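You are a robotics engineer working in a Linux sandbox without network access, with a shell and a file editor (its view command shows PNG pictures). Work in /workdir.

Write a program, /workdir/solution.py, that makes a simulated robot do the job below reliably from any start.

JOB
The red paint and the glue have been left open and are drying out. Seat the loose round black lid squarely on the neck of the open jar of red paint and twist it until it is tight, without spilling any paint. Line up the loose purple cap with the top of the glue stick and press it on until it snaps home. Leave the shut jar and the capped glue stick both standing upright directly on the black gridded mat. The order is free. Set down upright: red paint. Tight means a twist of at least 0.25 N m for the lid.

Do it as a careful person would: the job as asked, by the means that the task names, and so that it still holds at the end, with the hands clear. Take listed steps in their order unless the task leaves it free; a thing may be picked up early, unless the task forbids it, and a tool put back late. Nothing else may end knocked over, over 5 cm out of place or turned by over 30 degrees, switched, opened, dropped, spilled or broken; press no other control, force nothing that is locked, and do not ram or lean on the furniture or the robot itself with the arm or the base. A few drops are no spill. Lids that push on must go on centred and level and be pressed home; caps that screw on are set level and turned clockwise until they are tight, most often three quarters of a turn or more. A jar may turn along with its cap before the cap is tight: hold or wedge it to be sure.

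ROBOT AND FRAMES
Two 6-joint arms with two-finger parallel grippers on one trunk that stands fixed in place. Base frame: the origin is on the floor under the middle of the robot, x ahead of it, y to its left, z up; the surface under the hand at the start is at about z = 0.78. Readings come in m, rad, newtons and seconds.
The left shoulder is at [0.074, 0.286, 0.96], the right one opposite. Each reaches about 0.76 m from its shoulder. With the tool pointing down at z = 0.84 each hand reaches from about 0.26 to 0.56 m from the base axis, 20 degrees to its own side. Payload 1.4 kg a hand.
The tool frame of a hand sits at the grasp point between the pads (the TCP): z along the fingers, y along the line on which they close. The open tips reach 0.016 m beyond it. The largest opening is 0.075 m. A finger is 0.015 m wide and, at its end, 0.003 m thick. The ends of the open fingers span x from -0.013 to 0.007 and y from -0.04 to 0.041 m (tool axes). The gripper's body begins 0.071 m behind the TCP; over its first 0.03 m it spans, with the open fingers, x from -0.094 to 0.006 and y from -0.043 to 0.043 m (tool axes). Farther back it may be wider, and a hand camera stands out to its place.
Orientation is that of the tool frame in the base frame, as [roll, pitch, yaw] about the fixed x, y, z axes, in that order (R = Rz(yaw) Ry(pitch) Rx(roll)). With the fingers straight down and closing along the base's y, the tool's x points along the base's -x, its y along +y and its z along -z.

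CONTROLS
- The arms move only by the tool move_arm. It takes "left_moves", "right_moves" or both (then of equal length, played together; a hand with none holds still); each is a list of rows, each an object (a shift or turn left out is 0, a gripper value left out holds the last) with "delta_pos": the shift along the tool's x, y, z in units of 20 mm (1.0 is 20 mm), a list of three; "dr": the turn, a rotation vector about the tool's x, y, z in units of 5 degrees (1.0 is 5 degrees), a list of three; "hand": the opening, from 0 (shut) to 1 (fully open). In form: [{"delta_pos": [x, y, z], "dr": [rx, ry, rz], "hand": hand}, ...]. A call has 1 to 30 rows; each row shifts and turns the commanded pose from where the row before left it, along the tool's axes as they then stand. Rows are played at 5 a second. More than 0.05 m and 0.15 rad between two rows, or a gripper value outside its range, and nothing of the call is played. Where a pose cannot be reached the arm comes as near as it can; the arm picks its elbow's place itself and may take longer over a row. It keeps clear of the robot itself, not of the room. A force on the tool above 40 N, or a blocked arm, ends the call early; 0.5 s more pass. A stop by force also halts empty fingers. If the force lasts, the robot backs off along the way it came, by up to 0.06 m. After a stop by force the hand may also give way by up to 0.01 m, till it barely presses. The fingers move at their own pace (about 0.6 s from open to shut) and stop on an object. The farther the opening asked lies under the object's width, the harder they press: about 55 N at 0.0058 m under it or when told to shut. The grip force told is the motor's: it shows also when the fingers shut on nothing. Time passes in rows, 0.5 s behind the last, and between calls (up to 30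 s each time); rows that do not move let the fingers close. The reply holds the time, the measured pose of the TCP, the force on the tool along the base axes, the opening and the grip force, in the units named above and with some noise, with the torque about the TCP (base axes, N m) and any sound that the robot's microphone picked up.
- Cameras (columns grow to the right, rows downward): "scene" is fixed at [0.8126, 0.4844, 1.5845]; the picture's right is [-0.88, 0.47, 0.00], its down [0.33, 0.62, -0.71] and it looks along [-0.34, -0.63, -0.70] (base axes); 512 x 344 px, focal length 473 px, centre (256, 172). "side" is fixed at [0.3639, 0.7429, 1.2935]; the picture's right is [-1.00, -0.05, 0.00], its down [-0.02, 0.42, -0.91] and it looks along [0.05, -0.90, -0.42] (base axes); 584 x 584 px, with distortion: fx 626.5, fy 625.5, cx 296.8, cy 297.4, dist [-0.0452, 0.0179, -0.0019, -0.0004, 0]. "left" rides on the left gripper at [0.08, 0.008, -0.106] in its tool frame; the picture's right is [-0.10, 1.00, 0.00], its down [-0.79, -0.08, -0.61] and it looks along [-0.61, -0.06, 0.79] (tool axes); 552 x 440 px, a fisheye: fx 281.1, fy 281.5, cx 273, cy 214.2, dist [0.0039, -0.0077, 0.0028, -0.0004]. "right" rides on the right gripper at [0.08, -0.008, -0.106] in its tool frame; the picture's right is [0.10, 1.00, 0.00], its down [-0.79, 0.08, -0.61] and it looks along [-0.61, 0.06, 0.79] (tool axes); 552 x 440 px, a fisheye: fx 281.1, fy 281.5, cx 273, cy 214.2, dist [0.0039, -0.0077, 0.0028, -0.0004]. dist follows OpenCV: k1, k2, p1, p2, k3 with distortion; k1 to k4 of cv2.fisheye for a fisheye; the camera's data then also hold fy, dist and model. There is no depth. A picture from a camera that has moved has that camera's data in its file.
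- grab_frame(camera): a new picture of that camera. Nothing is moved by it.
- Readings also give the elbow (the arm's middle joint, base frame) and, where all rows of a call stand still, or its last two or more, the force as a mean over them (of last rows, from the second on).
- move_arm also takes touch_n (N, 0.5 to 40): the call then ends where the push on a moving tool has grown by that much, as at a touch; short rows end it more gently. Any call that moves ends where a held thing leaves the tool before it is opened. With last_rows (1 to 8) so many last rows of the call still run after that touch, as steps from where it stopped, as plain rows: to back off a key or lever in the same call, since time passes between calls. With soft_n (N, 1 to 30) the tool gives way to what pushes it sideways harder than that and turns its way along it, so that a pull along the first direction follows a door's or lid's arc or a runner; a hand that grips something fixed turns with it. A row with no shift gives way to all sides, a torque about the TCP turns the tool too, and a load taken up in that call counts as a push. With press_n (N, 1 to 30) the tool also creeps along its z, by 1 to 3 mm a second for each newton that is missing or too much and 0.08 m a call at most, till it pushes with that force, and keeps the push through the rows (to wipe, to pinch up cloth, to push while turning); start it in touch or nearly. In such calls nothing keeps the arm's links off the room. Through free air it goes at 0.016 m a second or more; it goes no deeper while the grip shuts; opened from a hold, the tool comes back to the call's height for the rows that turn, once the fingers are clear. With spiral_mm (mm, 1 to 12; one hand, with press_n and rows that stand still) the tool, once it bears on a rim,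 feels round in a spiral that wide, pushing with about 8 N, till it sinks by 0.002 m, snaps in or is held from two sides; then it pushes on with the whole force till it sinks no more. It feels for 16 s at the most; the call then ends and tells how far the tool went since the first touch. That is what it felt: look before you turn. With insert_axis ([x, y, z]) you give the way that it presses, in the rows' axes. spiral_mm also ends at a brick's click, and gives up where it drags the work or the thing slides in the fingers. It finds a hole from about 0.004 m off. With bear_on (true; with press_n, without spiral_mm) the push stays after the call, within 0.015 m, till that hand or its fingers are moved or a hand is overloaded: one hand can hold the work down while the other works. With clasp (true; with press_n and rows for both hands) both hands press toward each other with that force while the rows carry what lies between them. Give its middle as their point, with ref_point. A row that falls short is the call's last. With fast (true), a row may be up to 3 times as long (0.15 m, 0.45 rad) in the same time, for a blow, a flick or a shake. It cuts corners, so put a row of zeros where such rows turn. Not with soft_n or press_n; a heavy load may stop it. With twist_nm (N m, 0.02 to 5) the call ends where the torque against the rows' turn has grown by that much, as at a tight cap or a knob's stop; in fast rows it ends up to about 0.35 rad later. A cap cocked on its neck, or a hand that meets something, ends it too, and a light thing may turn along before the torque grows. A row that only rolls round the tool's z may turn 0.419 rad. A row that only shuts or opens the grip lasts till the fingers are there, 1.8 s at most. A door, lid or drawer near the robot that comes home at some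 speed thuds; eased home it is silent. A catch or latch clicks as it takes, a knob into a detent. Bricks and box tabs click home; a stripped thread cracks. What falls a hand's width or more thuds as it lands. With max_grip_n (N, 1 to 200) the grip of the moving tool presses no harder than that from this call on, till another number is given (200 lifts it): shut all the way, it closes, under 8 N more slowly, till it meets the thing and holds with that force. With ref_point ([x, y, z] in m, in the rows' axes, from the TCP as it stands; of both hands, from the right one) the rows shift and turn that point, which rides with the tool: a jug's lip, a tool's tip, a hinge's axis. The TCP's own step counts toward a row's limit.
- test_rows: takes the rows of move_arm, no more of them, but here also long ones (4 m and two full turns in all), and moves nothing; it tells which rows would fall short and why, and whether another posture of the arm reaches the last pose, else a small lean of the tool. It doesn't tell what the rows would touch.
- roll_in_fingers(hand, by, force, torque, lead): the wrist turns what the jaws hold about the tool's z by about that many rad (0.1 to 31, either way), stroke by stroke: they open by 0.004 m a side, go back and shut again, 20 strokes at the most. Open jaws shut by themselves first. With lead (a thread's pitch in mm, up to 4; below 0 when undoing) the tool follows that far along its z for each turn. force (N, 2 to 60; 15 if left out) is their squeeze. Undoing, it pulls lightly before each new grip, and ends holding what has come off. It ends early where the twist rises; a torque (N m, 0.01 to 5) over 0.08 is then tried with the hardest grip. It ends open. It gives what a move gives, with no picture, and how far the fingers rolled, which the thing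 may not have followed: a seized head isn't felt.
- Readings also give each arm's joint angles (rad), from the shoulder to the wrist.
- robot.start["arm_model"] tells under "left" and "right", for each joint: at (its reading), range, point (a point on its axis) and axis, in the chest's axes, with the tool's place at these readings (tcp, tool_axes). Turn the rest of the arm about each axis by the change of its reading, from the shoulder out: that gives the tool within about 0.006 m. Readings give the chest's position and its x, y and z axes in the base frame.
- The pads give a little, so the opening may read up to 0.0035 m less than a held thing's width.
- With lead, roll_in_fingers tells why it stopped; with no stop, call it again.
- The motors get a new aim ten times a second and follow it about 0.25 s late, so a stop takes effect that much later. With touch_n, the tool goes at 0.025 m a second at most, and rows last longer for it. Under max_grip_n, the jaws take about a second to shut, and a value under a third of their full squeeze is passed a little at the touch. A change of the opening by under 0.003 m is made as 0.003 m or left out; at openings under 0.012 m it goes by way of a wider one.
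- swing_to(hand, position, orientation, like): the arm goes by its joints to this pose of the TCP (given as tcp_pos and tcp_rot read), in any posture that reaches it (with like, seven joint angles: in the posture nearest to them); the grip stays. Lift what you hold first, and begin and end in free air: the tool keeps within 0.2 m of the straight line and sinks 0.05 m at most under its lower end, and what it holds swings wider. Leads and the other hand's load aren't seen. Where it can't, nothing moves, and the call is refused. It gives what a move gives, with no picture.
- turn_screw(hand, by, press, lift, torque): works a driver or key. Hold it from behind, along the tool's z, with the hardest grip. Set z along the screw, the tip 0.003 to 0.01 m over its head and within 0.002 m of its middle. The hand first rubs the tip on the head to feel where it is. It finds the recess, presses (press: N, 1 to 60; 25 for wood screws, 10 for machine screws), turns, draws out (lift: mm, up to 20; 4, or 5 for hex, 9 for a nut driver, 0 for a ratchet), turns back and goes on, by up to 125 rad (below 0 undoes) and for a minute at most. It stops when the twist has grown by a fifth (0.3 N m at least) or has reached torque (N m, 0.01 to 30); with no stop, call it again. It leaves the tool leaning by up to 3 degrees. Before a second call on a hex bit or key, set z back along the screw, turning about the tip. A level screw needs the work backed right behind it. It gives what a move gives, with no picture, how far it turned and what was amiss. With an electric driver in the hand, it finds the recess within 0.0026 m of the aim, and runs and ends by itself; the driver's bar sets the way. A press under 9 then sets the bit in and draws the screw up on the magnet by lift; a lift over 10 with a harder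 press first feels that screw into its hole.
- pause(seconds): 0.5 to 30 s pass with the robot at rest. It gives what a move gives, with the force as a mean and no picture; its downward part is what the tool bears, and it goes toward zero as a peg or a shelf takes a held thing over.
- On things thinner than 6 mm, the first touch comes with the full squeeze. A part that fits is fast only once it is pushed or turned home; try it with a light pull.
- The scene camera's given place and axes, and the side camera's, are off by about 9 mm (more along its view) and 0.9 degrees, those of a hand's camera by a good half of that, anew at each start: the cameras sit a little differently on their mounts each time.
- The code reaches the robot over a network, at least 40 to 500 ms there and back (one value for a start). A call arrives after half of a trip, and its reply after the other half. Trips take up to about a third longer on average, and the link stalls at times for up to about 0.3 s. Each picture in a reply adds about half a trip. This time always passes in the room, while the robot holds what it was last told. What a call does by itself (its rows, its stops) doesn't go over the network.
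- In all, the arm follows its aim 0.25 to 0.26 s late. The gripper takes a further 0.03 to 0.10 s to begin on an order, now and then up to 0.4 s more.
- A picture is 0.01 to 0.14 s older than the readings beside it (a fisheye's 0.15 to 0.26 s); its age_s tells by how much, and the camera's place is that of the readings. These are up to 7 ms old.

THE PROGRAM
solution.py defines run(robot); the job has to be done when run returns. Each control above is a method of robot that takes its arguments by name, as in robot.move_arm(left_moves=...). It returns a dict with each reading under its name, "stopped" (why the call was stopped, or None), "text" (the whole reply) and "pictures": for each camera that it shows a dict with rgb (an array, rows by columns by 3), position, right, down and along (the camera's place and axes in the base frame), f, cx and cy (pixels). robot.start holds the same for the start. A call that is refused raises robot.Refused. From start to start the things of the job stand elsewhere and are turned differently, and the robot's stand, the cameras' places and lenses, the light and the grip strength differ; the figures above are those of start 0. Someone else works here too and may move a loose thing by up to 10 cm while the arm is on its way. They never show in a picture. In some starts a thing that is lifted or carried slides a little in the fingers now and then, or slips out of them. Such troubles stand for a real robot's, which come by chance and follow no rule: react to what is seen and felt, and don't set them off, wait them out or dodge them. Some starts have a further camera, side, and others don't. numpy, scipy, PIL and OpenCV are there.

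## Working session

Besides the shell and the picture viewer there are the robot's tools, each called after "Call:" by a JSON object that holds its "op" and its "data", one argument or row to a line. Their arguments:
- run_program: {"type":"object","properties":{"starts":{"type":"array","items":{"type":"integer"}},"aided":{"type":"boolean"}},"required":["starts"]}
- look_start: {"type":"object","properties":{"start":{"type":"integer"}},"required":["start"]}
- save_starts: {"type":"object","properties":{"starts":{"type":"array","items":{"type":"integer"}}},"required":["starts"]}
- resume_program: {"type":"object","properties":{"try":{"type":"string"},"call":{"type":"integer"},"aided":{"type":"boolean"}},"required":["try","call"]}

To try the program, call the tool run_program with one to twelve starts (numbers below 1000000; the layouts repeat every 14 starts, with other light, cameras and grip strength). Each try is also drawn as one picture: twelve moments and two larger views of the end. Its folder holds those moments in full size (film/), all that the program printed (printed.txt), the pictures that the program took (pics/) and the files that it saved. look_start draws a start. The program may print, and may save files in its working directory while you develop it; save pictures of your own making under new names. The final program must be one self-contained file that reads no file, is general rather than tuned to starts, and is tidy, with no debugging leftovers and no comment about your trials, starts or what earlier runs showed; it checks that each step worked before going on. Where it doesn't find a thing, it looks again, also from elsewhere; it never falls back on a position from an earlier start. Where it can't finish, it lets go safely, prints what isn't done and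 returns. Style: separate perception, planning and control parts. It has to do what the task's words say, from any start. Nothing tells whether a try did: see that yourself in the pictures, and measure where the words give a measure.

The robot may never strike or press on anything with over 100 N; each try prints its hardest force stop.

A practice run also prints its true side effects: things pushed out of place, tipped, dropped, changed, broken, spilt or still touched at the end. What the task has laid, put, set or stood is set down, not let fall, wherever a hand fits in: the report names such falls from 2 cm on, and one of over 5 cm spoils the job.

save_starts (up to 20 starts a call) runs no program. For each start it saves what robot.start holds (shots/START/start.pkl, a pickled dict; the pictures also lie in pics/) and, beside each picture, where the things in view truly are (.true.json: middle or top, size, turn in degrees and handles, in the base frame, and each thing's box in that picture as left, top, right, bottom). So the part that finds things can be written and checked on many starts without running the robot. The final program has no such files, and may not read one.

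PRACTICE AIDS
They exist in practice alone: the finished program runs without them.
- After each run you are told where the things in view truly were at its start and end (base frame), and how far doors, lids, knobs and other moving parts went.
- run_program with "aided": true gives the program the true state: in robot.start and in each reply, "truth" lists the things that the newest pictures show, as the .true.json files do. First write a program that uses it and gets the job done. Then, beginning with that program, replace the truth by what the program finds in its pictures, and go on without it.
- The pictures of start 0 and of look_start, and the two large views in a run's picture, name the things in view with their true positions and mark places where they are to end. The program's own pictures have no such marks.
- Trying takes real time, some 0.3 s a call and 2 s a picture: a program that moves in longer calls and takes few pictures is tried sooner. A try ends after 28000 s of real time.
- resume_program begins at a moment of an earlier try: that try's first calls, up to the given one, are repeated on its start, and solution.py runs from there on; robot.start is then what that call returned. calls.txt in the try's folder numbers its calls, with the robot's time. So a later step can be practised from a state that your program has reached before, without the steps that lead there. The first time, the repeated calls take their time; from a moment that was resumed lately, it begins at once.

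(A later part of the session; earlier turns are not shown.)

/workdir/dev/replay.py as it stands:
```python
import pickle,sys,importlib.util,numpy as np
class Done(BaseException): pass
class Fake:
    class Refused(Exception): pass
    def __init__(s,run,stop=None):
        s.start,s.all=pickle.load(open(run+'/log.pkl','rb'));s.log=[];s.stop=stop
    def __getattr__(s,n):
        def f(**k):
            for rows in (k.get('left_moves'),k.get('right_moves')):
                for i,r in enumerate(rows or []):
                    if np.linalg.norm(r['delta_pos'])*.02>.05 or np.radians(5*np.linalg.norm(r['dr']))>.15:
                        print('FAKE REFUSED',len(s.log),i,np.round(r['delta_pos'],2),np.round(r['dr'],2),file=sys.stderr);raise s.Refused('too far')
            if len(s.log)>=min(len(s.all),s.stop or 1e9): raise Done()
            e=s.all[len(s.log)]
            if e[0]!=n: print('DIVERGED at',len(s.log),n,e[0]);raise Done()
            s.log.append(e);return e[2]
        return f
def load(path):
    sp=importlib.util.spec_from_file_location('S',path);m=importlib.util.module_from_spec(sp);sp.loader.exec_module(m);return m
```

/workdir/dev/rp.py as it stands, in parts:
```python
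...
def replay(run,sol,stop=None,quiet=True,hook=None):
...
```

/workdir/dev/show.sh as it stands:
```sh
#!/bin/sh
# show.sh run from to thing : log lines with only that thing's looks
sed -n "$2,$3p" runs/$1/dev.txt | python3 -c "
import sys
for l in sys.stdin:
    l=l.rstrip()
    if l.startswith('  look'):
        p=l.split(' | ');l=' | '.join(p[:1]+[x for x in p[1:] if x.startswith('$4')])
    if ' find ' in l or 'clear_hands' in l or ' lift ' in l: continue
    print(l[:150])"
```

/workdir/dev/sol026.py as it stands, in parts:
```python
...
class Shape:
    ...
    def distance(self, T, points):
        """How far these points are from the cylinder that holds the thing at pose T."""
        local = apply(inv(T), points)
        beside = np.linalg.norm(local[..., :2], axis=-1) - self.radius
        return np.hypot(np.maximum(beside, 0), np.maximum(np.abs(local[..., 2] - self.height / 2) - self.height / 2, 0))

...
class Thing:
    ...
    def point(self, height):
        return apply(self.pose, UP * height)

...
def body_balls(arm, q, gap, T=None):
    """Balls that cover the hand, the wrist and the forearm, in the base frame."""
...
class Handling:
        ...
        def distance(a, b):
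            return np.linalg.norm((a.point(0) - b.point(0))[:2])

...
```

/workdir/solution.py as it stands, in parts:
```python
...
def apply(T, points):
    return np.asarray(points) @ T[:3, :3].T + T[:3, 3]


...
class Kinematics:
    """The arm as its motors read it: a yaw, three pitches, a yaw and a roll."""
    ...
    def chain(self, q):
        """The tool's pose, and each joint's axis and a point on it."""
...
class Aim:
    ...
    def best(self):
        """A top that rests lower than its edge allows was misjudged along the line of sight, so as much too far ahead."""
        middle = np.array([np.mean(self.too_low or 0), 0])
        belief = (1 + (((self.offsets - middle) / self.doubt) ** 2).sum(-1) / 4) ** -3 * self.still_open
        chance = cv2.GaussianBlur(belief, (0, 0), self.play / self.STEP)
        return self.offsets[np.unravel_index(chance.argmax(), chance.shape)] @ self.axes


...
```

Call:
{"op": "run_program", "data": {
  "starts": [25,26,30,31],
  "aided": true
}}

```text
start 25: the program ran to its end; ended at 776 s after 378 calls; force stops 0; side effects: none; picture: runs/026_start25/film.png
truly, at the start (base frame, m): brick red paint jar middle [0.41, -0.037, 0.809], turned 153.0 degrees; glass craft mat top [0.695, -0.05, 0.786], turned -90.0 degrees; glue stick middle [0.43, -0.14, 0.82], turned -38.0 degrees; glue stick cap middle [0.43, -0.2, 0.793], turned -90.0 degrees; lid middle [0.43, 0.15, 0.786], turned -90.0 degrees; brown crayon twist knob middle [0.547, -0.194, 0.794], turned to 1260.0 degrees (shut 0.0, open 1260.0); brown crayon middle [0.579, -0.154, 0.794], turned -129.0 degrees; brown crayon stick middle [0.613, -0.112, 0.794], slid to 0.028 (shut 0.0, open 0.028); wet paste panel middle [0.57, -0.375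, 0.782], turned -96.0 degrees; glazed brick panel middle [0.575, 0.28, 0.782], turned -85.0 degrees
truly, at the end (base frame, m): brick red paint jar middle [0.583, 0.134, 0.815], turned 124.0 degrees; glass craft mat top [0.695, -0.05, 0.786], turned -90.0 degrees; glue stick middle [0.57, -0.255, 0.826], turned -86.0 degrees; glue stick cap middle [0.57, -0.255, 0.862], turned -30.0 degrees; blank grey board middle [0.565, 0.43, 0.781], turned -93.0 degrees; wet paste panel middle [0.57, -0.375, 0.782], turned -96.0 degrees; paste spreader middle [0.575, 0.55, 0.784], turned -12.0 degrees; glazed brick panel middle [0.575, 0.28, 0.782], turned -85.0 degrees; brown crayon twist knob middle [0.547, -0.194, 0.794], turned to 1260.0 degrees (shut 0.0, open 1260.0); heat tool switch middle [0.645, -0.591, 0.84], slid to -0.0 (shut 0.0, open 0.014); blank grey board middle [0.655, 0.435, 0.781], turned -86.0 degrees; heat tool middle [0.649, -0.574, 0.807], turned -102.0 degrees; lid middle [0.583, 0.134, 0.841], turned -50.0 degrees; backing board middle [0.67, 0.295, 0.781], turned -94.0 degrees; brown crayon middle [0.579, -0.154, 0.794], turned -129.0 degrees; brown crayon cap middle [0.68, -0.24, 0.806], turned -90.0 degrees
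truly, parts that move: brown crayon twist knob turns from 0 (shut) to 1260 (open) degrees: 1260 at the start, 1260 to 1260 on the way, 1260 at the end; brown crayon stick slides from 0 (shut) to 28 (open) mm: 28 at the start, 28 to 28 on the way, 28 at the end; heat tool switch slides from 0 (shut) to 14 (open) mm: -0 at the start, -0 to -0 on the way, -0 at the end; white crayon twist knob turns from 0 (shut) to 1260 (open) degrees: 630 at the start, 630 to 630 on the way, 630 at the end; black crayon twist knob turns from 0 (shut) to 1260 (open) degrees: 630 at the start, 630 to 630 on the way, 630 at the end; green crayon twist knob turns from 0 (shut) to 1260 (open) degrees: 630 at the start, 630 to 630 on the way, 630 at the end
INJECT cap 25 43
Setback: the cap slipped out of the fingers.
Setback: the cap is upside down.
Setback: the cap is not where it was.
Setback: the cap is not where it was.
Done: jar and glue stick are shut and stand on the mat.

start 26: the program ran to its end; ended at 587 s after 265 calls; force stops 0; side effects: none; picture: runs/026_start26/film.png
truly, at the start (base frame, m): brick red paint jar middle [0.326, 0.137, 0.809], turned 9.0 degrees; glass craft mat top [0.695, 0.0, 0.786], turned -90.0 degrees; glue stick middle [0.415, 0.014, 0.82], turned 38.0 degrees; lid middle [0.43, 0.2, 0.786], turned -90.0 degrees; glue stick cap middle [0.43, -0.15, 0.793], turned -90.0 degrees; brown crayon twist knob middle [0.547, -0.144, 0.794], turned to 1260.0 degrees (shut 0.0, open 1260.0); brown crayon middle [0.579, -0.104, 0.794], turned -129.0 degrees; glazed brick panel middle [0.575, 0.33, 0.782], turned -85.0 degrees; brown crayon stick middle [0.613, -0.062, 0.794], slid to 0.028 (shut 0.0, open 0.028)
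truly, at the end (base frame, m): brick red paint jar middle [0.579, 0.06, 0.815], turned -38.0 degrees; glass craft mat top [0.695, 0.0, 0.786], turned -90.0 degrees; glue stick middle [0.568, 0.17, 0.826], turned 63.0 degrees; blank grey board middle [0.565, 0.48, 0.781], turned -93.0 degrees; glazed brick panel middle [0.575, 0.33, 0.782], turned -85.0 degrees; wet paste panel middle [0.57, -0.325, 0.782], turned -96.0 degrees; glue stick cap middle [0.568, 0.17, 0.862], turned -117.0 degrees; heat tool switch middle [0.645, -0.541, 0.84], slid to -0.0 (shut 0.0, open 0.014); paste spreader middle [0.575, 0.6, 0.784], turned -12.0 degrees; heat tool middle [0.649, -0.524, 0.807], turned -102.0 degrees; blank grey board middle [0.655, 0.485, 0.781], turned -86.0 degrees; backing board middle [0.67, 0.345, 0.781], turned -94.0 degrees; brown crayon twist knob middle [0.547, -0.144, 0.794], turned to 1260.0 degrees (shut 0.0, open 1260.0)
truly, parts that move: brown crayon twist knob turns from 0 (shut) to 1260 (open) degrees: 1260 at the start, 1260 to 1260 on the way, 1260 at the end; brown crayon stick slides from 0 (shut) to 28 (open) mm: 28 at the start, 28 to 28 on the way, 28 at the end; heat tool switch slides from 0 (shut) to 14 (open) mm: -0 at the start, -0 to -0 on the way, -0 at the end; white crayon twist knob turns from 0 (shut) to 1260 (open) degrees: 630 at the start, 630 to 630 on the way, 630 at the end; black crayon twist knob turns from 0 (shut) to 1260 (open) degrees: 630 at the start, 630 to 630 on the way, 630 at the end
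INJECT cap 13 30
Setback: the cap slipped out of the fingers.
Setback: the right hand does not get round the cap.
Done: jar and glue stick are shut and stand on the mat.

start 30: the program ran to its end; ended at 553 s after 275 calls; force stops 0; side effects: none; picture: runs/026_start30/film.png
truly, at the start (base frame, m): brick red paint jar middle [0.353, 0.047, 0.809], turned -171.0 degrees; glass craft mat top [0.695, -0.05, 0.786], turned -90.0 degrees; glue stick middle [0.423, -0.16, 0.82], turned 68.0 degrees; glue stick cap middle [0.43, -0.2, 0.793], turned -90.0 degrees; lid middle [0.43, 0.15, 0.786], turned -90.0 degrees; brown crayon twist knob middle [0.547, -0.194, 0.794], turned to 1260.0 degrees (shut 0.0, open 1260.0); brown crayon middle [0.579, -0.154, 0.794], turned -129.0 degrees; brown crayon stick middle [0.613, -0.112, 0.794], slid to 0.028 (shut 0.0, open 0.028); wet paste panel middle [0.57, -0.375, 0.782], turned -96.0 degrees; glazed brick panel middle [0.575, 0.28, 0.782], turned -85.0 degrees; brown crayon cap middle [0.68, -0.24, 0.806], turned -90.0 degrees
truly, at the end (base frame, m): brick red paint jar middle [0.583, 0.136, 0.815], turned 160.0 degrees; glass craft mat top [0.695, -0.05, 0.786], turned -90.0 degrees; glue stick middle [0.564, -0.251, 0.826], turned 8.0 degrees; glue stick cap middle [0.564, -0.251, 0.862], turned -23.0 degrees; blank grey board middle [0.565, 0.43, 0.781], turned -93.0 degrees; wet paste panel middle [0.57, -0.375, 0.782], turned -96.0 degrees; paste spreader middle [0.575, 0.55, 0.784], turned -12.0 degrees; glazed brick panel middle [0.575, 0.28, 0.782], turned -85.0 degrees; brown crayon twist knob middle [0.547, -0.194, 0.794], turned to 1260.0 degrees (shut 0.0, open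 1260.0); heat tool switch middle [0.645, -0.591, 0.84], slid to -0.0 (shut 0.0, open 0.014); blank grey board middle [0.655, 0.435, 0.781], turned -86.0 degrees; heat tool middle [0.649, -0.574, 0.807], turned -102.0 degrees; lid middle [0.583, 0.136, 0.841], turned -47.0 degrees; backing board middle [0.67, 0.295, 0.781], turned -94.0 degrees; brown crayon middle [0.579, -0.154, 0.794], turned -129.0 degrees; brown crayon cap middle [0.68, -0.24, 0.806], turned -90.0 degrees
truly, parts that move: brown crayon twist knob turns from 0 (shut) to 1260 (open) degrees: 1260 at the start, 1260 to 1260 on the way, 1260 at the end; brown crayon stick slides from 0 (shut) to 28 (open) mm: 28 at the start, 28 to 28 on the way, 28 at the end; heat tool switch slides from 0 (shut) to 14 (open) mm: -0 at the start, -0 to -0 on the way, -0 at the end; white crayon twist knob turns from 0 (shut) to 1260 (open) degrees: 630 at the start, 630 to 630 on the way, 630 at the end; black crayon twist knob turns from 0 (shut) to 1260 (open) degrees: 630 at the start, 630 to 630 on the way, 630 at the end
INJECT cap 25 38
Setback: the cap slipped out of the fingers.
Setback: the cap is upside down.
Done: jar and glue stick are shut and stand on the mat.

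start 31: the program ran to its end; ended at 870 s after 390 calls; force stops 0; side effects: none; picture: runs/026_start31/film.png
truly, at the start (base frame, m): brick red paint jar middle [0.337, -0.041, 0.809], turned -170.0 degrees; glass craft mat top [0.645, -0.05, 0.786], turned -90.0 degrees; glue stick middle [0.375, -0.126, 0.82], turned 72.0 degrees; glue stick cap middle [0.38, -0.2, 0.793], turned -90.0 degrees; lid middle [0.38, 0.15, 0.786], turned -90.0 degrees; brown crayon twist knob middle [0.497, -0.194, 0.794], turned to 1260.0 degrees (shut 0.0, open 1260.0); brown crayon middle [0.529, -0.154, 0.794], turned -129.0 degrees; brown crayon stick middle [0.563, -0.112, 0.794], slid to 0.028 (shut 0.0, open 0.028); wet paste panel middle [0.52, -0.375, 0.782], turned -96.0 degrees; brown crayon cap middle [0.63, -0.24, 0.806], turned -90.0 degrees; glazed brick panel middle [0.525, 0.28, 0.782], turned -85.0 degrees; glass craft mat middle [0.645, -0.05, 0.783], turned -90.0 degrees; ruined brick wall panel middle [0.663, -0.095, 0.79], turned -104.0 degrees
truly, at the end (base frame, m): brick red paint jar middle [0.537, 0.137, 0.815], turned 167.0 degrees; glass craft mat top [0.645, -0.05, 0.786], turned -90.0 degrees; glue stick middle [0.52, -0.072, 0.826], turned 55.0 degrees; blank grey board middle [0.515, 0.43, 0.781], turned -93.0 degrees; wet paste panel middle [0.52, -0.375, 0.782], turned -96.0 degrees; paste spreader middle [0.525, 0.55, 0.784], turned -12.0 degrees; glazed brick panel middle [0.525, 0.28, 0.782], turned -85.0 degrees; heat tool switch middle [0.595, -0.591, 0.84], slid to -0.0 (shut 0.0, open 0.014); blank grey board middle [0.605, 0.435, 0.781], turned -86.0 degrees; brown crayon twist knob middle [0.497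, -0.194, 0.794], turned to 1260.0 degrees (shut 0.0, open 1260.0); heat tool middle [0.599, -0.574, 0.807], turned -102.0 degrees; backing board middle [0.62, 0.295, 0.781], turned -94.0 degrees; lid middle [0.537, 0.137, 0.841], turned -49.0 degrees; brown crayon cap middle [0.63, -0.24, 0.806], turned -90.0 degrees; brown crayon middle [0.529, -0.154, 0.794], turned -129.0 degrees; press crank middle [0.715, 0.607, 0.92], turned to 0.0 degrees (shut -10.0, open 739.0)
truly, parts that move: brown crayon twist knob turns from 0 (shut) to 1260 (open) degrees: 1260 at the start, 1260 to 1260 on the way, 1260 at the end; brown crayon stick slides from 0 (shut) to 28 (open) mm: 28 at the start, 28 to 28 on the way, 28 at the end; heat tool switch slides from 0 (shut) to 14 (open) mm: -0 at the start, -0 to -0 on the way, -0 at the end; press crank turns from -10 (shut) to 739 (open) degrees: 0 at the start, 0 to 0 on the way, 0 at the end; white crayon twist knob turns from 0 (shut) to 1260 (open) degrees: 630 at the start, 630 to 630 on the way, 630 at the end; black crayon twist knob turns from 0 (shut) to 1260 (open) degrees: 630 at the start, 630 to 630 on the way, 630 at the end; red crayon twist knob turns from 0 (shut) to 1260 (open) degrees: 630 at the start, 630 to 630 on the way, 630 at the end
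INJECT cap 8 38
Setback: the cap slipped out of the fingers.
Setback: the cap is upside down.
Setback: the cap is not where it was.
Setback: the cap is upside down.
Setback: the cap is not where it was.
Setback: the cap is not where it was.
Done: jar and glue stick are shut and stand on the mat.
```

```bash
cd /workdir; grep -n "Setback\|INJECT" runs/026_start31/dev.txt; a=$(grep -n INJECT runs/026_start31/dev.txt | cut -d: -f1); dev/show.sh 026_start31 $a $((a+135)) cap
```

```text
23:INJECT cap 8 38
25:Setback: the cap slipped out of the fingers.
52:Setback: the cap is upside down.
73:Setback: the cap is not where it was.
193:Setback: the cap is upside down.
204:Setback: the cap is not where it was.
214:Setback: the cap is not where it was.
INJECT cap 8 38
   !! 32 move_arm None ['heard: thud']
Setback: the cap slipped out of the fingers.
> 38 cap_glue
  look 40 r lock 0.8/0.1 | cap -27/59/91/100 +L48/94/91/100 +L47/98/92/100 e[0.5 0.4 -0.7] t90/90
  = 40 transfer (right -0.471 0.138 [ 0.4  -0.21  0.78] 1.044) 0.1s
> 40 move cap <14>
  = 40 transfer (right -0.471 0.138 [ 0.4  -0.21  0.78] 1.044) 0.1s
> 40 reach right cap 0.017 0.138 -0.471 0.045
  look 42 r nolock | cap +L52/75/96/100 +L56/79/96/100 +L54/78/96/100 e[-1.1 -0.1 -0.4] t90/90
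  look 44 r nolock | cap +L65/69/97/100 +L65/87/97/100 +L62/67/96/100 e[-0.7 -0.1 -0.3] t90/90
  settle 2 [-0.6 0.8 -4.6] -> [0.5 0.1 -0.8 -0.0 -0.2 -0.0]
> 46 take right cap
  look 50 r nolock | cap* 28>27/48 e[0.5 1.1 -0.2] t91/90
  = 50 transfer (right None None [ 0.4  -0.21  0.78] 1.044) 0.1s
> 50 bring right [ 0.4  -0.21  0.8 ] 1.044 False
> 52 set_down right [ 0.4  -0.21  0.78] 1.044 False
  look 53 r nolock | cap* 18>26/49 SLIP [-0.4 -0.4 -0.6 -2.1 1.2 -3.9] e[1.7 1.9 -0.5] t9/172
> 55 release right
  look 58 r lock 1.1/0.3 | cap +80/100/90/100 e[1.1 0.1 -0.3] t0/180
  = 58 transfer (right 0.140 0.241 [ 0.37 -0.12  0.84] 0.519) 0.1s
> 58 reach right cap 0.017 0.241 0.140 0.045
  look 60 r lock 0.8/0.1 | capINV +47/66/89/100 e[1.1 -0.6 -0.3] t0/180
  look 62 r lock 0.9/0.2 | capINV +62/70/92/100 e[1.1 -0.3 -0.2] t0/180
  settle 1 [0.1 0.7 -3.9] -> [-0.1 -0.0 -1.4 0.1 -0.0 -0.1]
> 63 take right cap
Setback: the cap is upside down.
> 67 put_back right
> 67 release right
> 71 cap_glue
> 71 move cap <14>
  = 71 transfer (right 0.839 1.026 [ 0.35 -0.21  0.78] -0.746) 0.2s
> 71 reach right cap 0.017 1.026 0.839 0.045
  look 73 r lock 1.0/0.2 | capINV +75/99/93/100 e[1.1 0.6 -0.2] t0/180
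  look 75 r nolock | capINV +85/90/89/100 e[0.1 -1.6 0.1] t0/180
  settle 2 [1.5 -2.0 -1.6] -> [0.5 -0.6 -1.1 0.2 -0.7 0.3]
> 77 take right cap
  look 81 r nolock | cap*INV 45>49/48 e[0.1 -1.1 -0.3] t1/180
  = 81 transfer (right None None [ 0.32 -0.19  0.78] -0.908) 0.2s
> 81 bring right [ 0.32 -0.19  0.8 ] -0.908 True
> 83 set_down right [ 0.32 -0.19  0.78] -0.908 True
  look 84 r lock 1.6/0.2 | cap*INV 42>34/52 e[0.3 -0.6 1.1] t90/90
> 86 release right
  look 89 r lock 0.3/0.2 | capINV -L25/36/48/100
Setback: the cap is not where it was.
> 94 seat_lid
  = 94 transfer (left 0.140 -0.422 [ 0.34 -0.04  0.83] -0.879) 0.1s
> 94 reach left lid 0.011 -0.422 0.140 0.067
  look 96 l lock 0.4/0.1 | cap -8/32/68/74 +L21/72/72/100 +L20/74/72/100 e[1.8 3.0 0.3] t90/90
  look 98 l nolock | cap -L0/0/67/15
  settle 2 [0.5 -1.7 -4.0] -> [-0.0 -0.5 -0.5 -0.0 -0.2 0.0]
> 100 take left lid
  look 104 l nolock | cap -L12/57/80/48
> 104 bring left [ 0.34 -0.04  0.85] -0.879
  look 107 l lock 1.2/0.1 | cap +L22/85/77/59 +L22/85/75/60 e[1.4 1.2 0.3] t90/90
  look 109 l lock 0.7/0.1 | cap +L21/91/79/42 e[1.1 0.6 0.3] t90/90
  settle 7 [-0.2 -0.9 -1.4] -> [0.0 -0.1 1.5 0.4 0.1 -0.1]
  lower 117 lid tilt 8 edge 58.1 aim [0.0 0.0 0.0] got [-0.0 -0.0 -5.9]
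  bear 118 8 z 51.3 [ 0.1 -0.7  7.3] gap 44.5
  bear 119 0 z 52.1 [ 2.1 -2.4  1.2] gap 44.5
> 119 release left
  = 122 top_shows True 0.0s
> 122 run_down
  = 122 transfer (left 0.140 -0.879 [ 0.34 -0.04  0.78] -0.880) 0.1s
> 122 reach left paint jar 0.058 -0.216 0.140 0.067
  look 124 l lock 0.6/0.1 | cap +L47/92/82/100 +L47/92/81/100 +L46/90/81/100 e[1.1 0.2 0.3] t90/90
  look 126 l lock 0.3/0.1 | cap +L50/86/81/100 +L50/86/81/100 +L50/86/81/100 e[1.2 0.3 0.3] t90/90
  settle 2 [1.7 0.2 -4.3] -> [0.5 0.3 0.4 -0.0 0.2 -0.1]
> 128 take left paint jar
  bear 131 28.0 z -4.1 [ 1.6 -0.2 26.1] gap 44.1
  bear 133 0 z -1.3 [-0.1  1.   1.5] gap 44.1
> 133 release left
  look 136 l lock 0.7/0.1 | cap +L49/84/81/100 +L49/84/80/100 +L48/83/80/100 e[1.6 -0.0 0.3] t90/90
  settle 3 [5.1 -1.7 5.1] -> [0.4 -0.8 0.5 -0.1 -0.2 -0.0]
> 139 take left paint jar
  bear 142 28.0 z -4.4 [-1.4  0.1 25.8] gap 44.1
  bear 144 0 z -1.3 [ 0.  -0.3  1.7] gap 44.1
> 144 release left
  look 147 l lock 0.5/0.1 | cap +L52/90/80/100 +L51/88/79/100 +L51/88/79/100 e[1.5 -0.0 0.2] t90/90
  settle 3 [6.4 -2.4 5.8] -> [0.1 -0.3 -0.7 -0.2 -0.0 -0.2]
> 150 take left paint jar
  bear 153 28.0 z -3.4 [-1.4  1.1 26.1] gap 44.1
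  bear 155 0 z -0.3 [-2.5  2.6  1. ] gap 44.1
> 155 release left
  look 158 l lock 0.6/0.2 | cap +L52/90/80/100 +L53/91/80/100 +L52/90/80/100 e[1.4 0.2 0.3] t90/90
  settle 4 [4.7 -4.4 4.3] -> [-0.5 0.2 -0.5 -0.0 0.3 0.1]
> 162 take left paint jar
  bear 165 28.0 z -3.9 [ 0.  -0.5 25.9] gap 43.7
  bear 167 0 z -0.8 [ 0.9 -0.7  2.3] gap 43.7
> 167 release left
  look 170 l lock 0.7/0.1 | cap +L30/67/72/100 +L29/69/72/100 +L28/62/71/100 e[1.4 0.2 0.3] t90/90
> 170 tighten
> 170 move paint jar <14>
  = 170 transfer (left 0.140 -0.885 [0.37 0.08 0.78] -0.617) 0.1s
> 170 reach left paint jar 0.058 -0.885 0.140 0.067
  look 172 l lock 0.8/0.0
  look 174 l lock 0.6/0.1
  settle 4 [0.6 -1.2 -5.0] -> [0.4 -0.9 1.3 -0.1 -0.3 -0.1]
> 178 take left paint jar
  look 182 l lock 0.8/0.1
  = 182 transfer (left None None [0.37 0.08 0.78] -0.617) 0.0s
> 182 bring left [0.37 0.08 0.8 ] -0.617 False
> 183 set_down left [0.37 0.08 0.78] -0.617 False
  look 184 l lock 0.1/0.1 | cap +L28/74/73/100 +L25/68/73/100 +L25/68/73/100 e[1.4 0.2 0.3] t90/90
> 186 release left
  look 189 l lock 0.6/0.1 | cap +L28/76/73/100 +L30/83/73/100 +L27/73/73/100 e[1.4 0.2 0.3] t90/90
> 189 reach left paint jar 0.023 1.047 -0.698 0.075
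  look 191 l lock 1.7/0.3
  look 193 l lock 1.2/0.1
  settle 3 [0.6 -3.3 -3.1] -> [0.4 -0.4 -0.2 -0.1 -0.1 0.0]
> 197 reach right paint jar 0.058 1.292 1.065 0.060
  look 200 r lock 1.7/0.3
  look 202 r nolock
  settle 2 [-0.3 5.4 -4.5] -> [-0.3 0.5 -1.3 -0.1 0.2 -0.0]
  = 213 twist 0.542 0.0s
  look 221 l lock 0.8/0.2
> 221 move paint jar <8>
  = 221 transfer (left 0.454 -0.614 [0.54 0.14 0.79] -0.322) 0.1s
> 221 reach left paint jar 0.058 -0.614 0.454 0.067
  look 224 l lock 1.0/0.1 | cap +L31/86/73/100 +L31/86/73/100 +L28/85/73/100 e[1.4 0.2 0.3] t90/90
  look 226 l lock 0.5/0.1 | cap +L32/84/75/100 +L33/87/74/100 +L30/86/74/100 e[1.4 0.2 0.3] t90/90
  settle 1 [1.3 -1.4 -3.0] -> [0.7 -0.1 -0.7 -0.1 -0.1 -0.2]
> 227 take left paint jar
```

View /workdir/runs/026_start31/film.png

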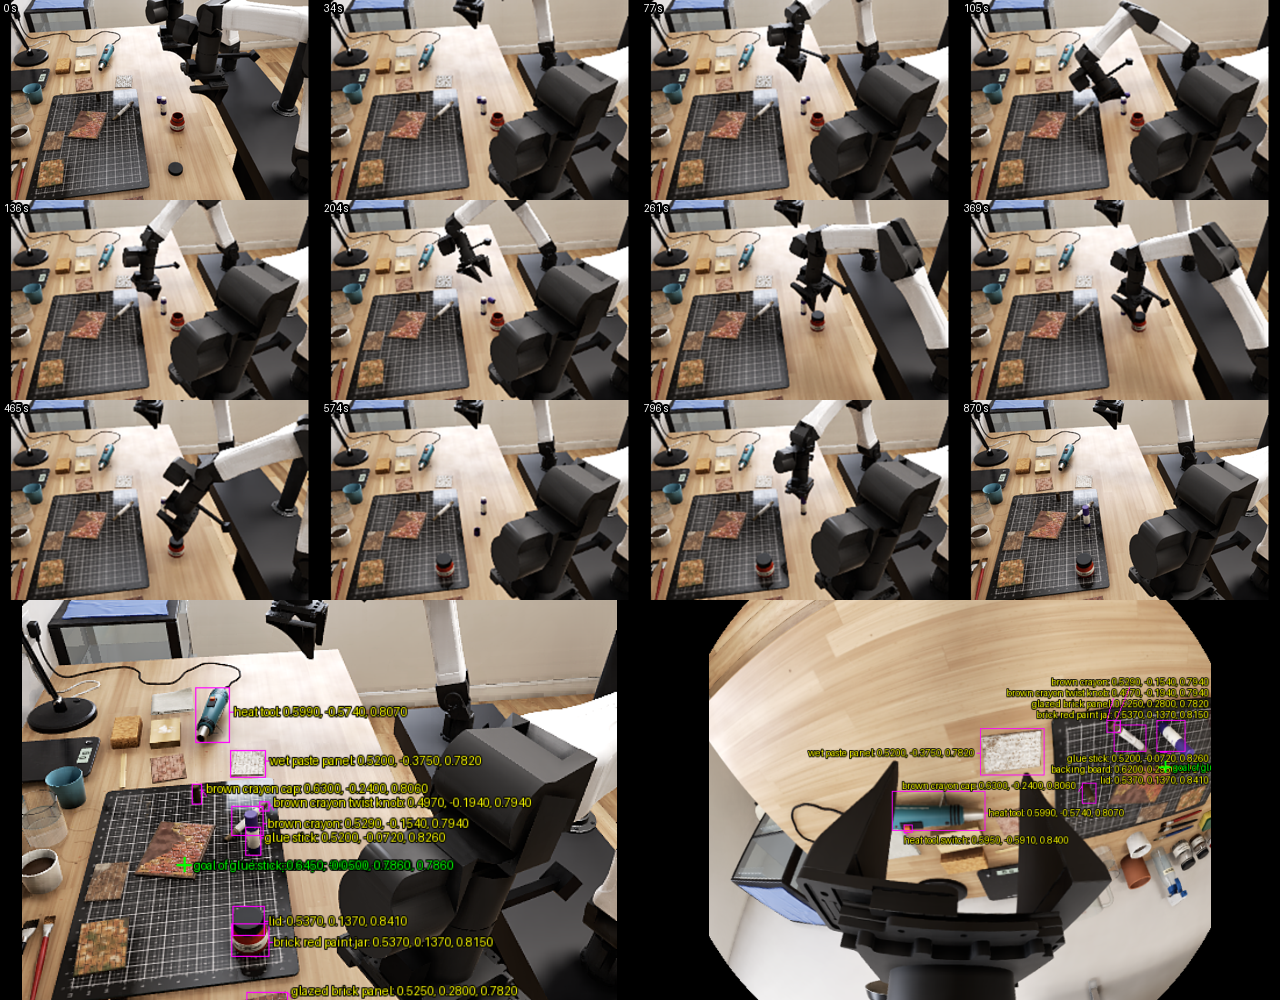

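```bash
cd /workdir; dev/show.sh 026_start31 186 240 cap; echo; grep -n "Setback\|INJECT" runs/026_start25/dev.txt runs/026_start26/dev.txt;  for n in $(grep -n "not where" runs/026_start25/dev.txt | cut -d: -f1); do dev/show.sh 026_start25 $((n-8)) $((n+3)) cap; echo; done
```

```text
  look 258 r lock 1.6/0.4 | capINV +63/82/92/100 e[1.1 1.4 -0.2] t0/180
  = 258 transfer (right 0.140 0.685 [ 0.37 -0.12  0.84] 0.781) 0.1s
> 258 reach right cap 0.017 0.685 0.140 0.045
  look 260 r lock 0.7/0.2 | capINV +44/64/91/100 e[0.7 0.4 -0.2] t0/180
  look 262 r lock 0.7/0.1 | capINV +59/69/93/100 e[0.7 0.9 -0.2] t0/180
  settle 1 [-0.7 0.2 -4.9] -> [-0.4 0.5 -1.7 0.1 0.1 0.1]
> 263 take right cap
Setback: the cap is upside down.
> 267 put_back right
> 267 release right
> 272 cap_glue
> 272 move cap <14>
  = 272 transfer (left 0.845 -0.714 [0.33 0.04 0.78] -2.075) 0.2s
> 272 reach left cap 0.017 -0.714 0.845 0.045
  look 275 l lock 1.1/0.2 | capINV +53/70/80/100 e[0.9 -0.3 -0.2] t0/180
  look 277 l nolock | capINV -23/25/50/100
Setback: the cap is not where it was.
> 283 cap_glue
  look 285 r lock 0.9/0.1 | capINV -23/50/84/100 +36/78/84/100 e[-0.3 0.3 -0.5] t3/180
> 285 move cap <14>
  = 285 transfer (left 0.837 -1.239 [0.32 0.06 0.78] -2.054) 0.2s
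> 286 reach left cap 0.017 -1.239 0.837 0.045
  look 288 l lock 0.4/0.1 | capINV +67/91/79/100 +67/91/79/100 +67/91/79/100 e[0.7 -0.5 -0.3] t0/180
  look 290 l nolock | capINV -24/26/47/100
Setback: the cap is not where it was.
> 295 inspect
  look 297 l lock 0.7/0.1 | capINV +33/79/60/100 +31/74/62/100 e[0.4 0.1 -0.2] t0/180
> 298 cap_glue
> 298 move cap <14>
  = 298 transfer (left 0.839 -0.191 [0.32 0.06 0.78] -2.054) 0.2s
> 298 reach left cap 0.017 -0.191 0.839 0.045
  look 301 l lock 1.6/0.3 | capINV +52/68/77/100 +51/67/78/100 +50/67/79/100 e[0.1 -0.0 -0.3] t0/180
  look 303 l nolock | capINV +41/44/53/100 e[0.8 -0.0 -0.3] t0/180
  settle 3 [4.2 0.1 -3.7] -> [0.9 0.3 -1.6 0.1 0.2 -0.1]
> 306 take left cap
  look 310 l lock 0.4/0.1 | cap*INV 37>47/39 e[0.7 0.3 -0.9] t0/179
  = 310 transfer (left None None [0.32 0.06 0.78] -2.054) 0.1s
> 310 bring left [0.32 0.06 0.8 ] -2.054 True
> 312 set_down left [0.32 0.06 0.78] -2.054 True
  look 313 l lock 1.3/0.3 | cap*INV 41>42/46 e[-0.1 0.1 -0.4] t89/91
> 315 release left
  look 318 l lock 1.3/0.3 | cap +L51/70/97/100 e[-0.1 -0.0 -0.7] t90/90
  = 318 transfer (left -0.576 1.085 [ 0.41 -0.03  0.78] -0.232) 0.2s
> 318 move cap <14>
  = 318 transfer (left -0.576 1.085 [ 0.41 -0.03  0.78] -0.232) 0.2s
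> 318 reach left cap 0.017 1.085 -0.576 0.045
  look 321 l lock 1.6/0.2 | cap +L60/82/92/100 e[0.3 0.1 -0.6] t90/90
  look 323 l lock 1.8/0.2 | cap +L80/89/94/100 e[0.3 0.3 -0.7] t90/90

runs/026_start25/dev.txt:23:INJECT cap 25 43
runs/026_start25/dev.txt:24:Setback: the cap slipped out of the fingers.
runs/026_start25/dev.txt:66:Setback: the cap is upside down.
runs/026_start25/dev.txt:76:Setback: the cap is not where it was.
runs/026_start25/dev.txt:188:Setback: the cap is not where it was.
runs/026_start26/dev.txt:24:INJECT cap 13 30
runs/026_start26/dev.txt:25:Setback: the cap slipped out of the fingers.
runs/026_start26/dev.txt:39:Setback: the right hand does not get round the cap.
> 84 put_back right
> 84 release right
> 88 cap_glue
> 88 move cap <14>
  = 88 transfer (right -0.632 -0.991 [ 0.37 -0.23  0.78] -0.563) 0.5s
> 88 reach right cap 0.017 -0.991 -0.632 0.045
  look 90 r lock 0.6/0.1 | capINV -14/30/87/100
Setback: the cap is not where it was.
> 95 seat_lid

  look 269 l lock 0.6/0.2
> 270 cap_glue
> 270 move cap <14>
  = 270 transfer (left 0.839 -1.045 [0.32 0.04 0.78] -2.095) 0.3s
> 270 reach left cap 0.017 -1.045 0.839 0.045
  look 273 l nolock | capINV +75/96/84/100 +75/96/84/100 +74/95/85/100 e[1.9 0.0 0.1] t0/180
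  look 275 l nolock | capINV -25/26/68/100
Setback: the cap is not where it was.
> 281 cap_glue
```

```bash
cd /workdir; dev/show.sh 026_start26 24 58 cap;  dev/show.sh 026_start25 24 66 cap | grep -v "settle\|take\|release\|bring"
```

```text
INJECT cap 13 30
Setback: the cap slipped out of the fingers.
> 38 cap_glue
  look 40 r lock 0.3/0.2 | capINV +32/64/78/100 e[-0.6 -0.5 -0.2] t0/180
> 40 move cap <14>
  = 40 transfer (right -0.633 1.437 [ 0.4  -0.11  0.78] -0.800) 0.2s
> 40 reach right cap 0.017 1.437 -0.633 0.045
  look 42 r lock 2.1/0.5 | capINV +30/60/84/100 +40/82/86/100 e[-1.1 -1.2 0.0] t0/180
   !! 43 move_arm None ['the right forearm leant on something, up to 9 N']
  look 44 r lock 1.3/0.2 | capINV +32/67/89/100 +41/85/89/100 e[-1.1 -0.8 0.1] t0/180
   !! 45 move_arm None ['the right forearm leant on something, up to 11 N']
   !! 46 move_arm None ['the right forearm leant on something, up to 11 N']
  settle 2 [-11.3 -10.7 -5.8] -> [-7.7 -5.7 -6.2 -1.9 2.4 -0.1]
Setback: the right hand does not get round the cap.
   !! 47 move_arm None ['the right forearm leant on something, up to 10 N']
   !! 48 move_arm None ['the right forearm leant on something, up to 10 N']
> 51 cap_glue
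> 51 move cap <14>
  = 51 transfer (right -0.636 -0.920 [ 0.4  -0.11  0.78] -0.800) 0.3s
> 51 reach right cap 0.017 -0.920 -0.636 0.045
  look 53 r lock 1.6/0.6 | capINV +28/57/91/100 +41/84/93/100 e[-1.3 0.0 0.8] t3/180
  look 55 r lock 0.7/0.1 | capINV -11/22/95/100 +51/100/95/100 e[-0.4 -0.6 0.5] t0/180
  settle 2 [-0.1 0.4 -2.8] -> [0.8 0.2 -0.4 0.1 -0.1 0.0]
> 57 take right cap
  look 61 r lock 0.3/0.1 | cap*INV 18>28/28 e[-1.1 -0.4 0.6] t0/180
  = 61 transfer (right None None [ 0.37 -0.09  0.78] -0.714) 0.2s
> 61 bring right [ 0.37 -0.09  0.8 ] -0.714 True
> 63 set_down right [ 0.37 -0.09  0.78] -0.714 True
  look 64 r nolock | cap*INV 23>24/25 e[0.0 -0.7 0.9] t90/91
> 66 release right
Setback: the cap slipped out of the fingers.
> 39 cap_glue
  look 41 r lock 1.1/0.1 | cap -15/33/72/100 +L41/93/91/100 +L37/84/92/100 e[0.3 0.9 -0.6] t90/90
  = 41 transfer None 0.1s
> 41 move cap <14>
  = 41 transfer (right -0.367 5.201 [ 0.4  -0.27  0.78] -1.221) 0.7s
> 41 reach right cap 0.017 5.201 -0.367 0.045
  look 43 r lock 0.9/0.4 | cap +L55/79/94/100 +L57/79/94/100 +L57/79/93/100 e[-0.2 0.9 -0.7] t90/90
  look 45 r lock 1.5/0.2 | cap +L76/84/93/100 +L80/83/94/100 +L79/82/94/100 e[0.1 0.8 -0.7] t90/90
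  look 51 r lock 0.9/0.1 | cap* 26>39/39 e[-0.9 0.3 -3.9] t90/89
  = 51 transfer (right None None [ 0.38 -0.23  0.78] -0.570) 0.2s
> 52 set_down right [ 0.38 -0.23  0.78] -0.570 True
  look 53 r lock 1.4/0.1 | cap* 27>38/40 e[-0.2 0.4 -3.1] t90/89
  look 58 r lock 1.3/0.2 | cap +L60/85/94/100 e[-0.2 0.3 -0.6] t90/90
> 58 move cap <14>
  = 58 transfer (right 0.785 5.695 [ 0.35 -0.2   0.78] -0.976) 0.2s
> 58 reach right cap 0.017 5.695 0.785 0.045
  look 60 r nolock | cap +L59/83/52/100 e[2.1 0.0 -1.4] t90/90
  look 62 r nolock | cap +L46/71/37/100 e[1.4 0.2 -0.7] t90/90
  look 67 r nolock | cap* 15>18/21 e[0.9 -0.6 -0.2] t90/90
  = 67 transfer (right None None [ 0.35 -0.2   0.78] -0.976) 0.1s
> 69 set_down right [ 0.35 -0.2   0.78] -0.976 False
  look 70 r lock 0.5/0.2 | cap* 0>0/16 SLIP [0.3 -0.5 -1.0 0.9 0.6 -5.9] e[0.4 0.2 -2.0] t1/178
  look 75 r lock 0.4/0.1 | capINV +17/37/89/100 e[1.0 0.6 -0.2] t0/180
  = 75 transfer (right 0.349 0.581 [ 0.42 -0.14  0.84] 0.408) 0.1s
> 75 reach right cap 0.017 0.581 0.349 0.045
  look 77 r lock 2.1/0.1 | capINV +67/93/90/100 e[0.9 1.1 -0.2] t0/180
  look 79 r lock 2.1/0.2 | capINV +71/80/91/100 e[1.0 1.2 -0.3] t0/180
Setback: the cap is upside down.
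```

```bash
cd /workdir; python3 - <<'E'
import pickle,numpy as np
np.set_printoptions(precision=3,suppress=True,linewidth=200)
st,log=pickle.load(open('runs/026_start26/log.pkl','rb'))
print(np.array(st['arm_model']['right']['range']).T)
for i in (41,42,44,45,46):
    r=log[i][2];print(i,log[i][0],np.array(r.get('right_joint angles',[])),r.get('right_tcp_pos'),r.get('right_elbow'),r.get('t'))
E
ls runs/026_start26/film; grep -l "leant" runs/02[0-6]*/dev.txt; grep -h "leant" runs/02[0-6]*/dev.txt | wc -l
```

```text
[[-2.583 -1.536  0.     0.035 -1.536  0.035 -2.059]
 [ 3.019  2.059  0.     3.054  1.536  3.107  2.059]]
41 grab_frame [] None None None
42 move_arm [ 0.689  0.894  0.     1.487  1.187  2.009 -0.661] [0.3663, -0.1705, 0.8098] [0.234, -0.1561, 1.1259] 105.2
44 move_arm [ 0.686  0.885  0.     1.506  1.187  2.009 -0.672] [0.3634, -0.1749, 0.8106] [0.233, -0.1579, 1.127] 107.9
45 move_arm [ 0.688  0.883  0.     1.511  1.185  2.011 -0.667] [0.3626, -0.1752, 0.8104] [0.233, -0.158, 1.1281] 109.5
46 move_arm [ 0.688  0.883  0.     1.511  1.185  2.011 -0.667] [0.3626, -0.1752, 0.8104] [0.233, -0.158, 1.1281] 111.0
00_0s.png
01_29s.png
02_62s.png
03_95s.png
04_124s.png
05_159s.png
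06_195s.png
07_248s.png
08_310s.png
09_387s.png
10_478s.png
11_587s.png
runs/026_start26/dev.txt
5
```

```bash
cd /workdir; cat > dev/selfc.py <<'E'
import pickle,numpy as np,sys,glob
sys.path.insert(0,'/workdir/dev')
from replay import load
S=load('/workdir/solution.py')
np.set_printoptions(precision=3,suppress=True,linewidth=200)
rows=[]
for f in sorted(glob.glob('/workdir/runs/02[2346]_*/log.pkl')):
    st,log=pickle.load(open(f,'rb'))
    for hand in('left','right'):
        K=S.Kinematics(st,hand);best=(9,)
        for i,(n,k,r) in enumerate(log):
            if n!='move_arm' or hand+'_moves' not in k: continue
            q=np.array(r[hand+'_joint angles'])[S.JOINTS];T,ax,p=K.chain(q)
            cam=S.apply(T,[0.086,0,-0.116]);line=np.linspace(p[3],p[2],30)
            d=np.linalg.norm(line-cam,axis=1)
            lean='leant' in r['text']
            if d.min()<best[0] or lean: best=(d.min(),d.argmin(),i,q,lean)
            if lean: print(f.split('/')[-2],hand,best)
        rows.append((best[0],f.split('/')[-2],hand,best[1:]))
for r in sorted(rows,key=lambda r:r[0])[:8]: print(r)
E
python3 dev/selfc.py
```

```text
026_start26 left (np.float64(0.10800651663655823), np.int64(17), 46, array([-0.403,  0.25 ,  1.311,  1.45 ,  1.573, -0.005]), True)
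026_start26 right (np.float64(0.13664934904180648), np.int64(10), 42, array([ 0.689,  0.894,  1.487,  1.187,  2.009, -0.661]), True)
026_start26 right (np.float64(0.13690388135682852), np.int64(10), 44, array([ 0.686,  0.885,  1.506,  1.187,  2.009, -0.672]), True)
026_start26 right (np.float64(0.13679394004357687), np.int64(10), 45, array([ 0.688,  0.883,  1.511,  1.185,  2.011, -0.667]), True)
026_start26 right (np.float64(0.13723606311264133), np.int64(10), 47, array([ 0.686,  0.88 ,  1.51 ,  1.178,  2.011, -0.667]), True)
(np.float64(0.09677317510738499), '024_start25', 'right', (np.int64(17), 352, array([-0.346,  0.304,  1.161,  1.527,  1.602,  0.03 ]), False))
(np.float64(0.0987062293579738), '024_start30', 'left', (np.int64(17), 282, array([-0.415,  0.271,  1.272,  1.513,  1.555, -0.009]), False))
(np.float64(0.10508705100006523), '023_start27', 'right', (np.int64(17), 691, array([-0.387,  0.264,  1.279,  1.47 ,  1.578,  0.007]), False))
(np.float64(0.105344555101841), '024_start30', 'right', (np.int64(17), 238, array([-0.394,  0.276,  1.253,  1.468,  1.571,  0.002]), False))
(np.float64(0.10535042785211148), '023_start30', 'left', (np.int64(17), 2055, array([-0.396,  0.237,  1.293,  1.468,  1.573,  0.005]), False))
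(np.float64(0.10640070118444664), '026_start25', 'right', (np.int64(17), 371, array([-0.396,  0.26 ,  1.29 ,  1.461,  1.574,  0.002]), False))
(np.float64(0.10646231419256065), '024_start25', 'left', (np.int64(17), 357, array([-0.4  ,  0.255,  1.29 ,  1.461,  1.571,  0.003]), False))
(np.float64(0.10665273136490054), '022_start9', 'left', (np.int64(17), 13, array([-0.4  ,  0.253,  1.3  ,  1.459,  1.573, -0.002]), False))
```

```bash
cd /workdir; python3 - <<'E'
import pickle,numpy as np,sys
sys.path.insert(0,'/workdir/dev')
from replay import load
S=load('/workdir/solution.py')
np.set_printoptions(precision=3,suppress=True,linewidth=200)
st,log=pickle.load(open('runs/026_start26/log.pkl','rb'))
r=log[44][2]
for hand in ('right','left'):
    K=S.Kinematics(st,hand);q=np.array(r[hand+'_joint angles'])[S.JOINTS];T,ax,p=K.chain(q)
    print(hand,q);print(p);print('tcp',T[:3,3],'z',T[:3,2],'x',T[:3,0],'cam',S.apply(T,[0.086,0,-0.116]))
print(r['text'])
import cv2
cv2.imwrite('pics/z.png',log[43][2]['pictures']['right']['rgb'][...,::-1])
E
```

```text
right [ 0.686  0.885  1.506  1.187  2.009 -0.672]
[[ 0.06  -0.3    0.919]
 [ 0.075 -0.287  0.96 ]
 [ 0.233 -0.158  1.127]
 [ 0.397 -0.024  0.989]
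 [ 0.4   -0.021  0.905]
 [ 0.372 -0.064  0.893]]
tcp [ 0.363 -0.175  0.811] z [-0.027 -0.571 -0.821] x [-0.105 -0.815  0.57 ] cam [ 0.357 -0.179  0.955]
left [-0.403  0.25   1.311  1.45   1.573 -0.005]
[[0.06  0.3   0.919]
 [0.078 0.308 0.96 ]
 [0.138 0.333 1.216]
 [0.363 0.429 1.278]
 [0.408 0.448 1.21 ]
 [0.376 0.435 1.17 ]]
tcp [0.352 0.425 1.034] z [ 0.119  0.053 -0.991] x [-0.914 -0.384 -0.13 ] cam [0.259 0.386 1.138]
t: 107.9
left_tcp_pos: [0.3518, 0.4252, 1.0344]
left_tcp_rot: [3.14, 0.131, -2.742]
left_ft_force: [-0.1, -0.3, 0.1]
left_mean force: [0.0, 0.05, -0.13]
left_moment: [0.02, 0.01, 0.03]
left_finger_gap: 0.075
left_grasp_force: 0.1
left_joint angles: [-0.403, 0.25, 0.0, 1.311, 1.45, 1.573, -0.005]
left_elbow: [0.1379, 0.3328, 1.2158]
right_tcp_pos: [0.3634, -0.1749, 0.8106]
right_tcp_rot: [-3.095, -0.608, -1.7]
right_ft_force: [1.7, 1.8, 5.5]
right_mean force: [2.86, 2.11, 4.8]
right_moment: [0.14, -0.13, -0.02]
right_finger_gap: 0.0448
right_grasp_force: 0.1
right_joint angles: [0.686, 0.885, 0.0, 1.506, 1.187, 2.009, -0.672]
right_elbow: [0.233, -0.1579, 1.127]
right joints allow a turn about the tool's z of: [2.793, -1.396]
the right forearm leant on something, up to 11 N
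chest position: [-0.0002, -0.0, 0.9601]
chest axes: [[1.0, 0.0, 0.0001], [0.0, 1.0, 0.0], [-0.0001, 0.0, 1.0]]
```

View /workdir/pics/z.png

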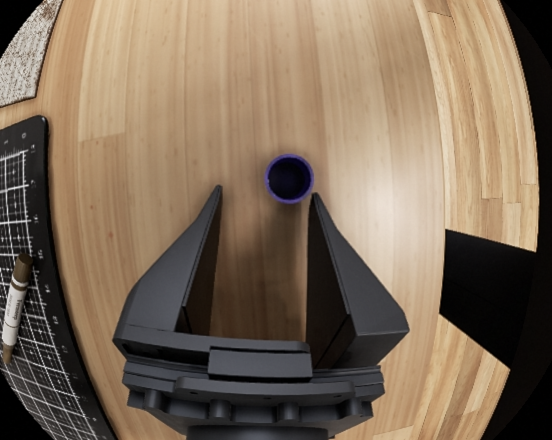

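```bash
cd /workdir; cat > /tmp/t.py <<'E'
import sys;sys.path.insert(0,'/workdir/dev')
from rp import *
import numpy as np
np.set_printoptions(precision=3,suppress=True,linewidth=200)
S,J,r=replay('026_start26','/workdir/dev/sol026.py',45)
arm=J.arms[1]
print([(t.name,t.lost,t.point(0)) for t in J.scene.things])
b=S.body_balls(arm,arm.q,arm.gap);print(b[-9:])
for t in J.scene.things:
    d=t.shape.distance(t.pose,b[:,:3])-b[:,3];print(t.name,d.min(),b[d.argmin()])
T,ax,p=arm.kinematics.chain(arm.q);print(ax)
E
python3 /tmp/t.py; sed -n 26,34p runs/026_start26/dev.txt | cut -c1-220
```

```text
[('paint jar', False, array([0.33, 0.15, 0.78])), ('glue stick', False, array([0.41, 0.02, 0.78])), ('lid', False, array([0.43, 0.21, 0.78])), ('cap', False, array([ 0.35, -0.18,  0.78]))]
[[ 0.33 -0.08  0.95  0.05]
 [ 0.38 -0.04  0.92  0.05]
 [ 0.4  -0.02  0.99  0.05]
 [ 0.37 -0.04  1.01  0.05]
 [ 0.34 -0.06  1.03  0.05]
 [ 0.32 -0.09  1.06  0.05]
 [ 0.29 -0.11  1.08  0.05]
 [ 0.26 -0.13  1.1   0.05]
 [ 0.23 -0.15  1.13  0.05]]
paint jar 0.13889270107825735 [ 0.38 -0.04  0.92  0.05]
glue stick 0.04161388673782411 [ 0.38 -0.04  0.92  0.05]
lid 0.21844824863900875 [ 0.38 -0.04  0.92  0.05]
cap 0.004474694213641939 [ 0.34 -0.17  0.8   0.  ]
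[[ 0.    0.    1.  ]
 [-0.63  0.77  0.  ]
 [-0.63  0.77 -0.  ]
 [-0.63  0.77 -0.  ]
 [-0.7  -0.57  0.42]
 [-0.03 -0.57 -0.82]]
> 35 clear_hands
> 38 cap_glue
> 38 find glue stick cap
  look 40 r lock 0.3/0.2 | jar +82/67/71/100 e[1.9 0.7 -0.1] | stick +85/94/91/100 e[-0.6 1.1 0.2] | capINV +32/64/78/100 e[-0.6 -0.5 -0.2] t0/180
> 40 move cap <14>
  = 40 transfer (right -0.633 1.437 [ 0.4  -0.11  0.78] -0.800) 0.2s
> 40 reach right cap 0.017 1.437 -0.633 0.045
  look 42 r lock 2.1/0.5 | capINV +30/60/84/100 +40/82/86/100 e[-1.1 -1.2 0.0] t0/180
   !! 43 move_arm None ['the right forearm leant on something, up to 9 N']
```

```bash
cd /workdir; python3 - <<'E'
import pickle,numpy as np,sys,glob
sys.path.insert(0,'/workdir/dev')
from replay import load
S=load('/workdir/solution.py')
np.set_printoptions(precision=4,suppress=True,linewidth=200)
for f in sorted(glob.glob('runs/026*/log.pkl'))[:3]:
    st,log=pickle.load(open(f,'rb'))
    for hand in('left','right'):
        K=S.Kinematics(st,hand);T,ax,p=K.chain(np.array([0,0.25,1.3,1.45,np.pi/2,0]))
        w=p[5]+ax[5]*((p[4]-p[5])@ax[5])
        print(hand,ax[4],w-p[3],ax[4]@(w-p[3]),p[4]-w,p[5]-w,T[:3,3]-w)
E
python3 - <<'E'
import cv2
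a=cv2.imread('/workdir/runs/026_start26/film/01_29s.png');b=cv2.imread('/workdir/start0/pics/000_side.png');print(a.shape,b.shape)
E
ls /workdir/start0/pics /workdir/pics | head -40
```

```text
left [ 0.99   -0.0001  0.1411] [ 0.0104  0.0001 -0.0733] -5.5424932504626654e-05 [ 0.0392 -0.      0.0056] [ 0.005   0.     -0.0349] [-0.02   -0.     -0.1708]
right [-0.99    0.     -0.1412] [ 0.0105 -0.     -0.0733] -5.84392696348066e-05 [ 0.0391 -0.      0.0056] [ 0.005  -0.     -0.0349] [-0.0201 -0.     -0.1708]
left [0.99   0.0001 0.1413] [ 0.0105  0.0001 -0.0733] 5.9499751819336164e-05 [0.0391 0.0001 0.0056] [ 0.005  -0.     -0.0349] [-0.0201  0.0001 -0.1708]
right [-0.99   -0.0001 -0.1412] [ 0.0104 -0.     -0.0733] 7.025804751090445e-06 [0.0392 0.     0.0056] [ 0.005   0.     -0.0349] [-0.0201  0.0001 -0.1708]
left [ 0.99   -0.      0.1412] [ 0.0104  0.     -0.0733] -9.632878067194455e-05 [0.0391 0.     0.0056] [ 0.005 -0.    -0.035] [-0.02    0.     -0.1708]
right [-0.99   -0.     -0.1413] [ 0.0104 -0.     -0.0732] -3.2035207049363797e-06 [ 0.0391 -0.0001  0.0056] [ 0.005 -0.    -0.035] [-0.02   -0.     -0.1709]
(400, 640, 3) (584, 584, 3)
/workdir/pics:
m_hand.png
m_scene0.png
m_scene1.png
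m_side.png
z.png
zcap.png
zlid.png

/workdir/start0/pics:
000_left.json
000_left.png
000_right.json
000_right.png
000_scene.json
000_scene.png
000_side.json
000_side.png
```

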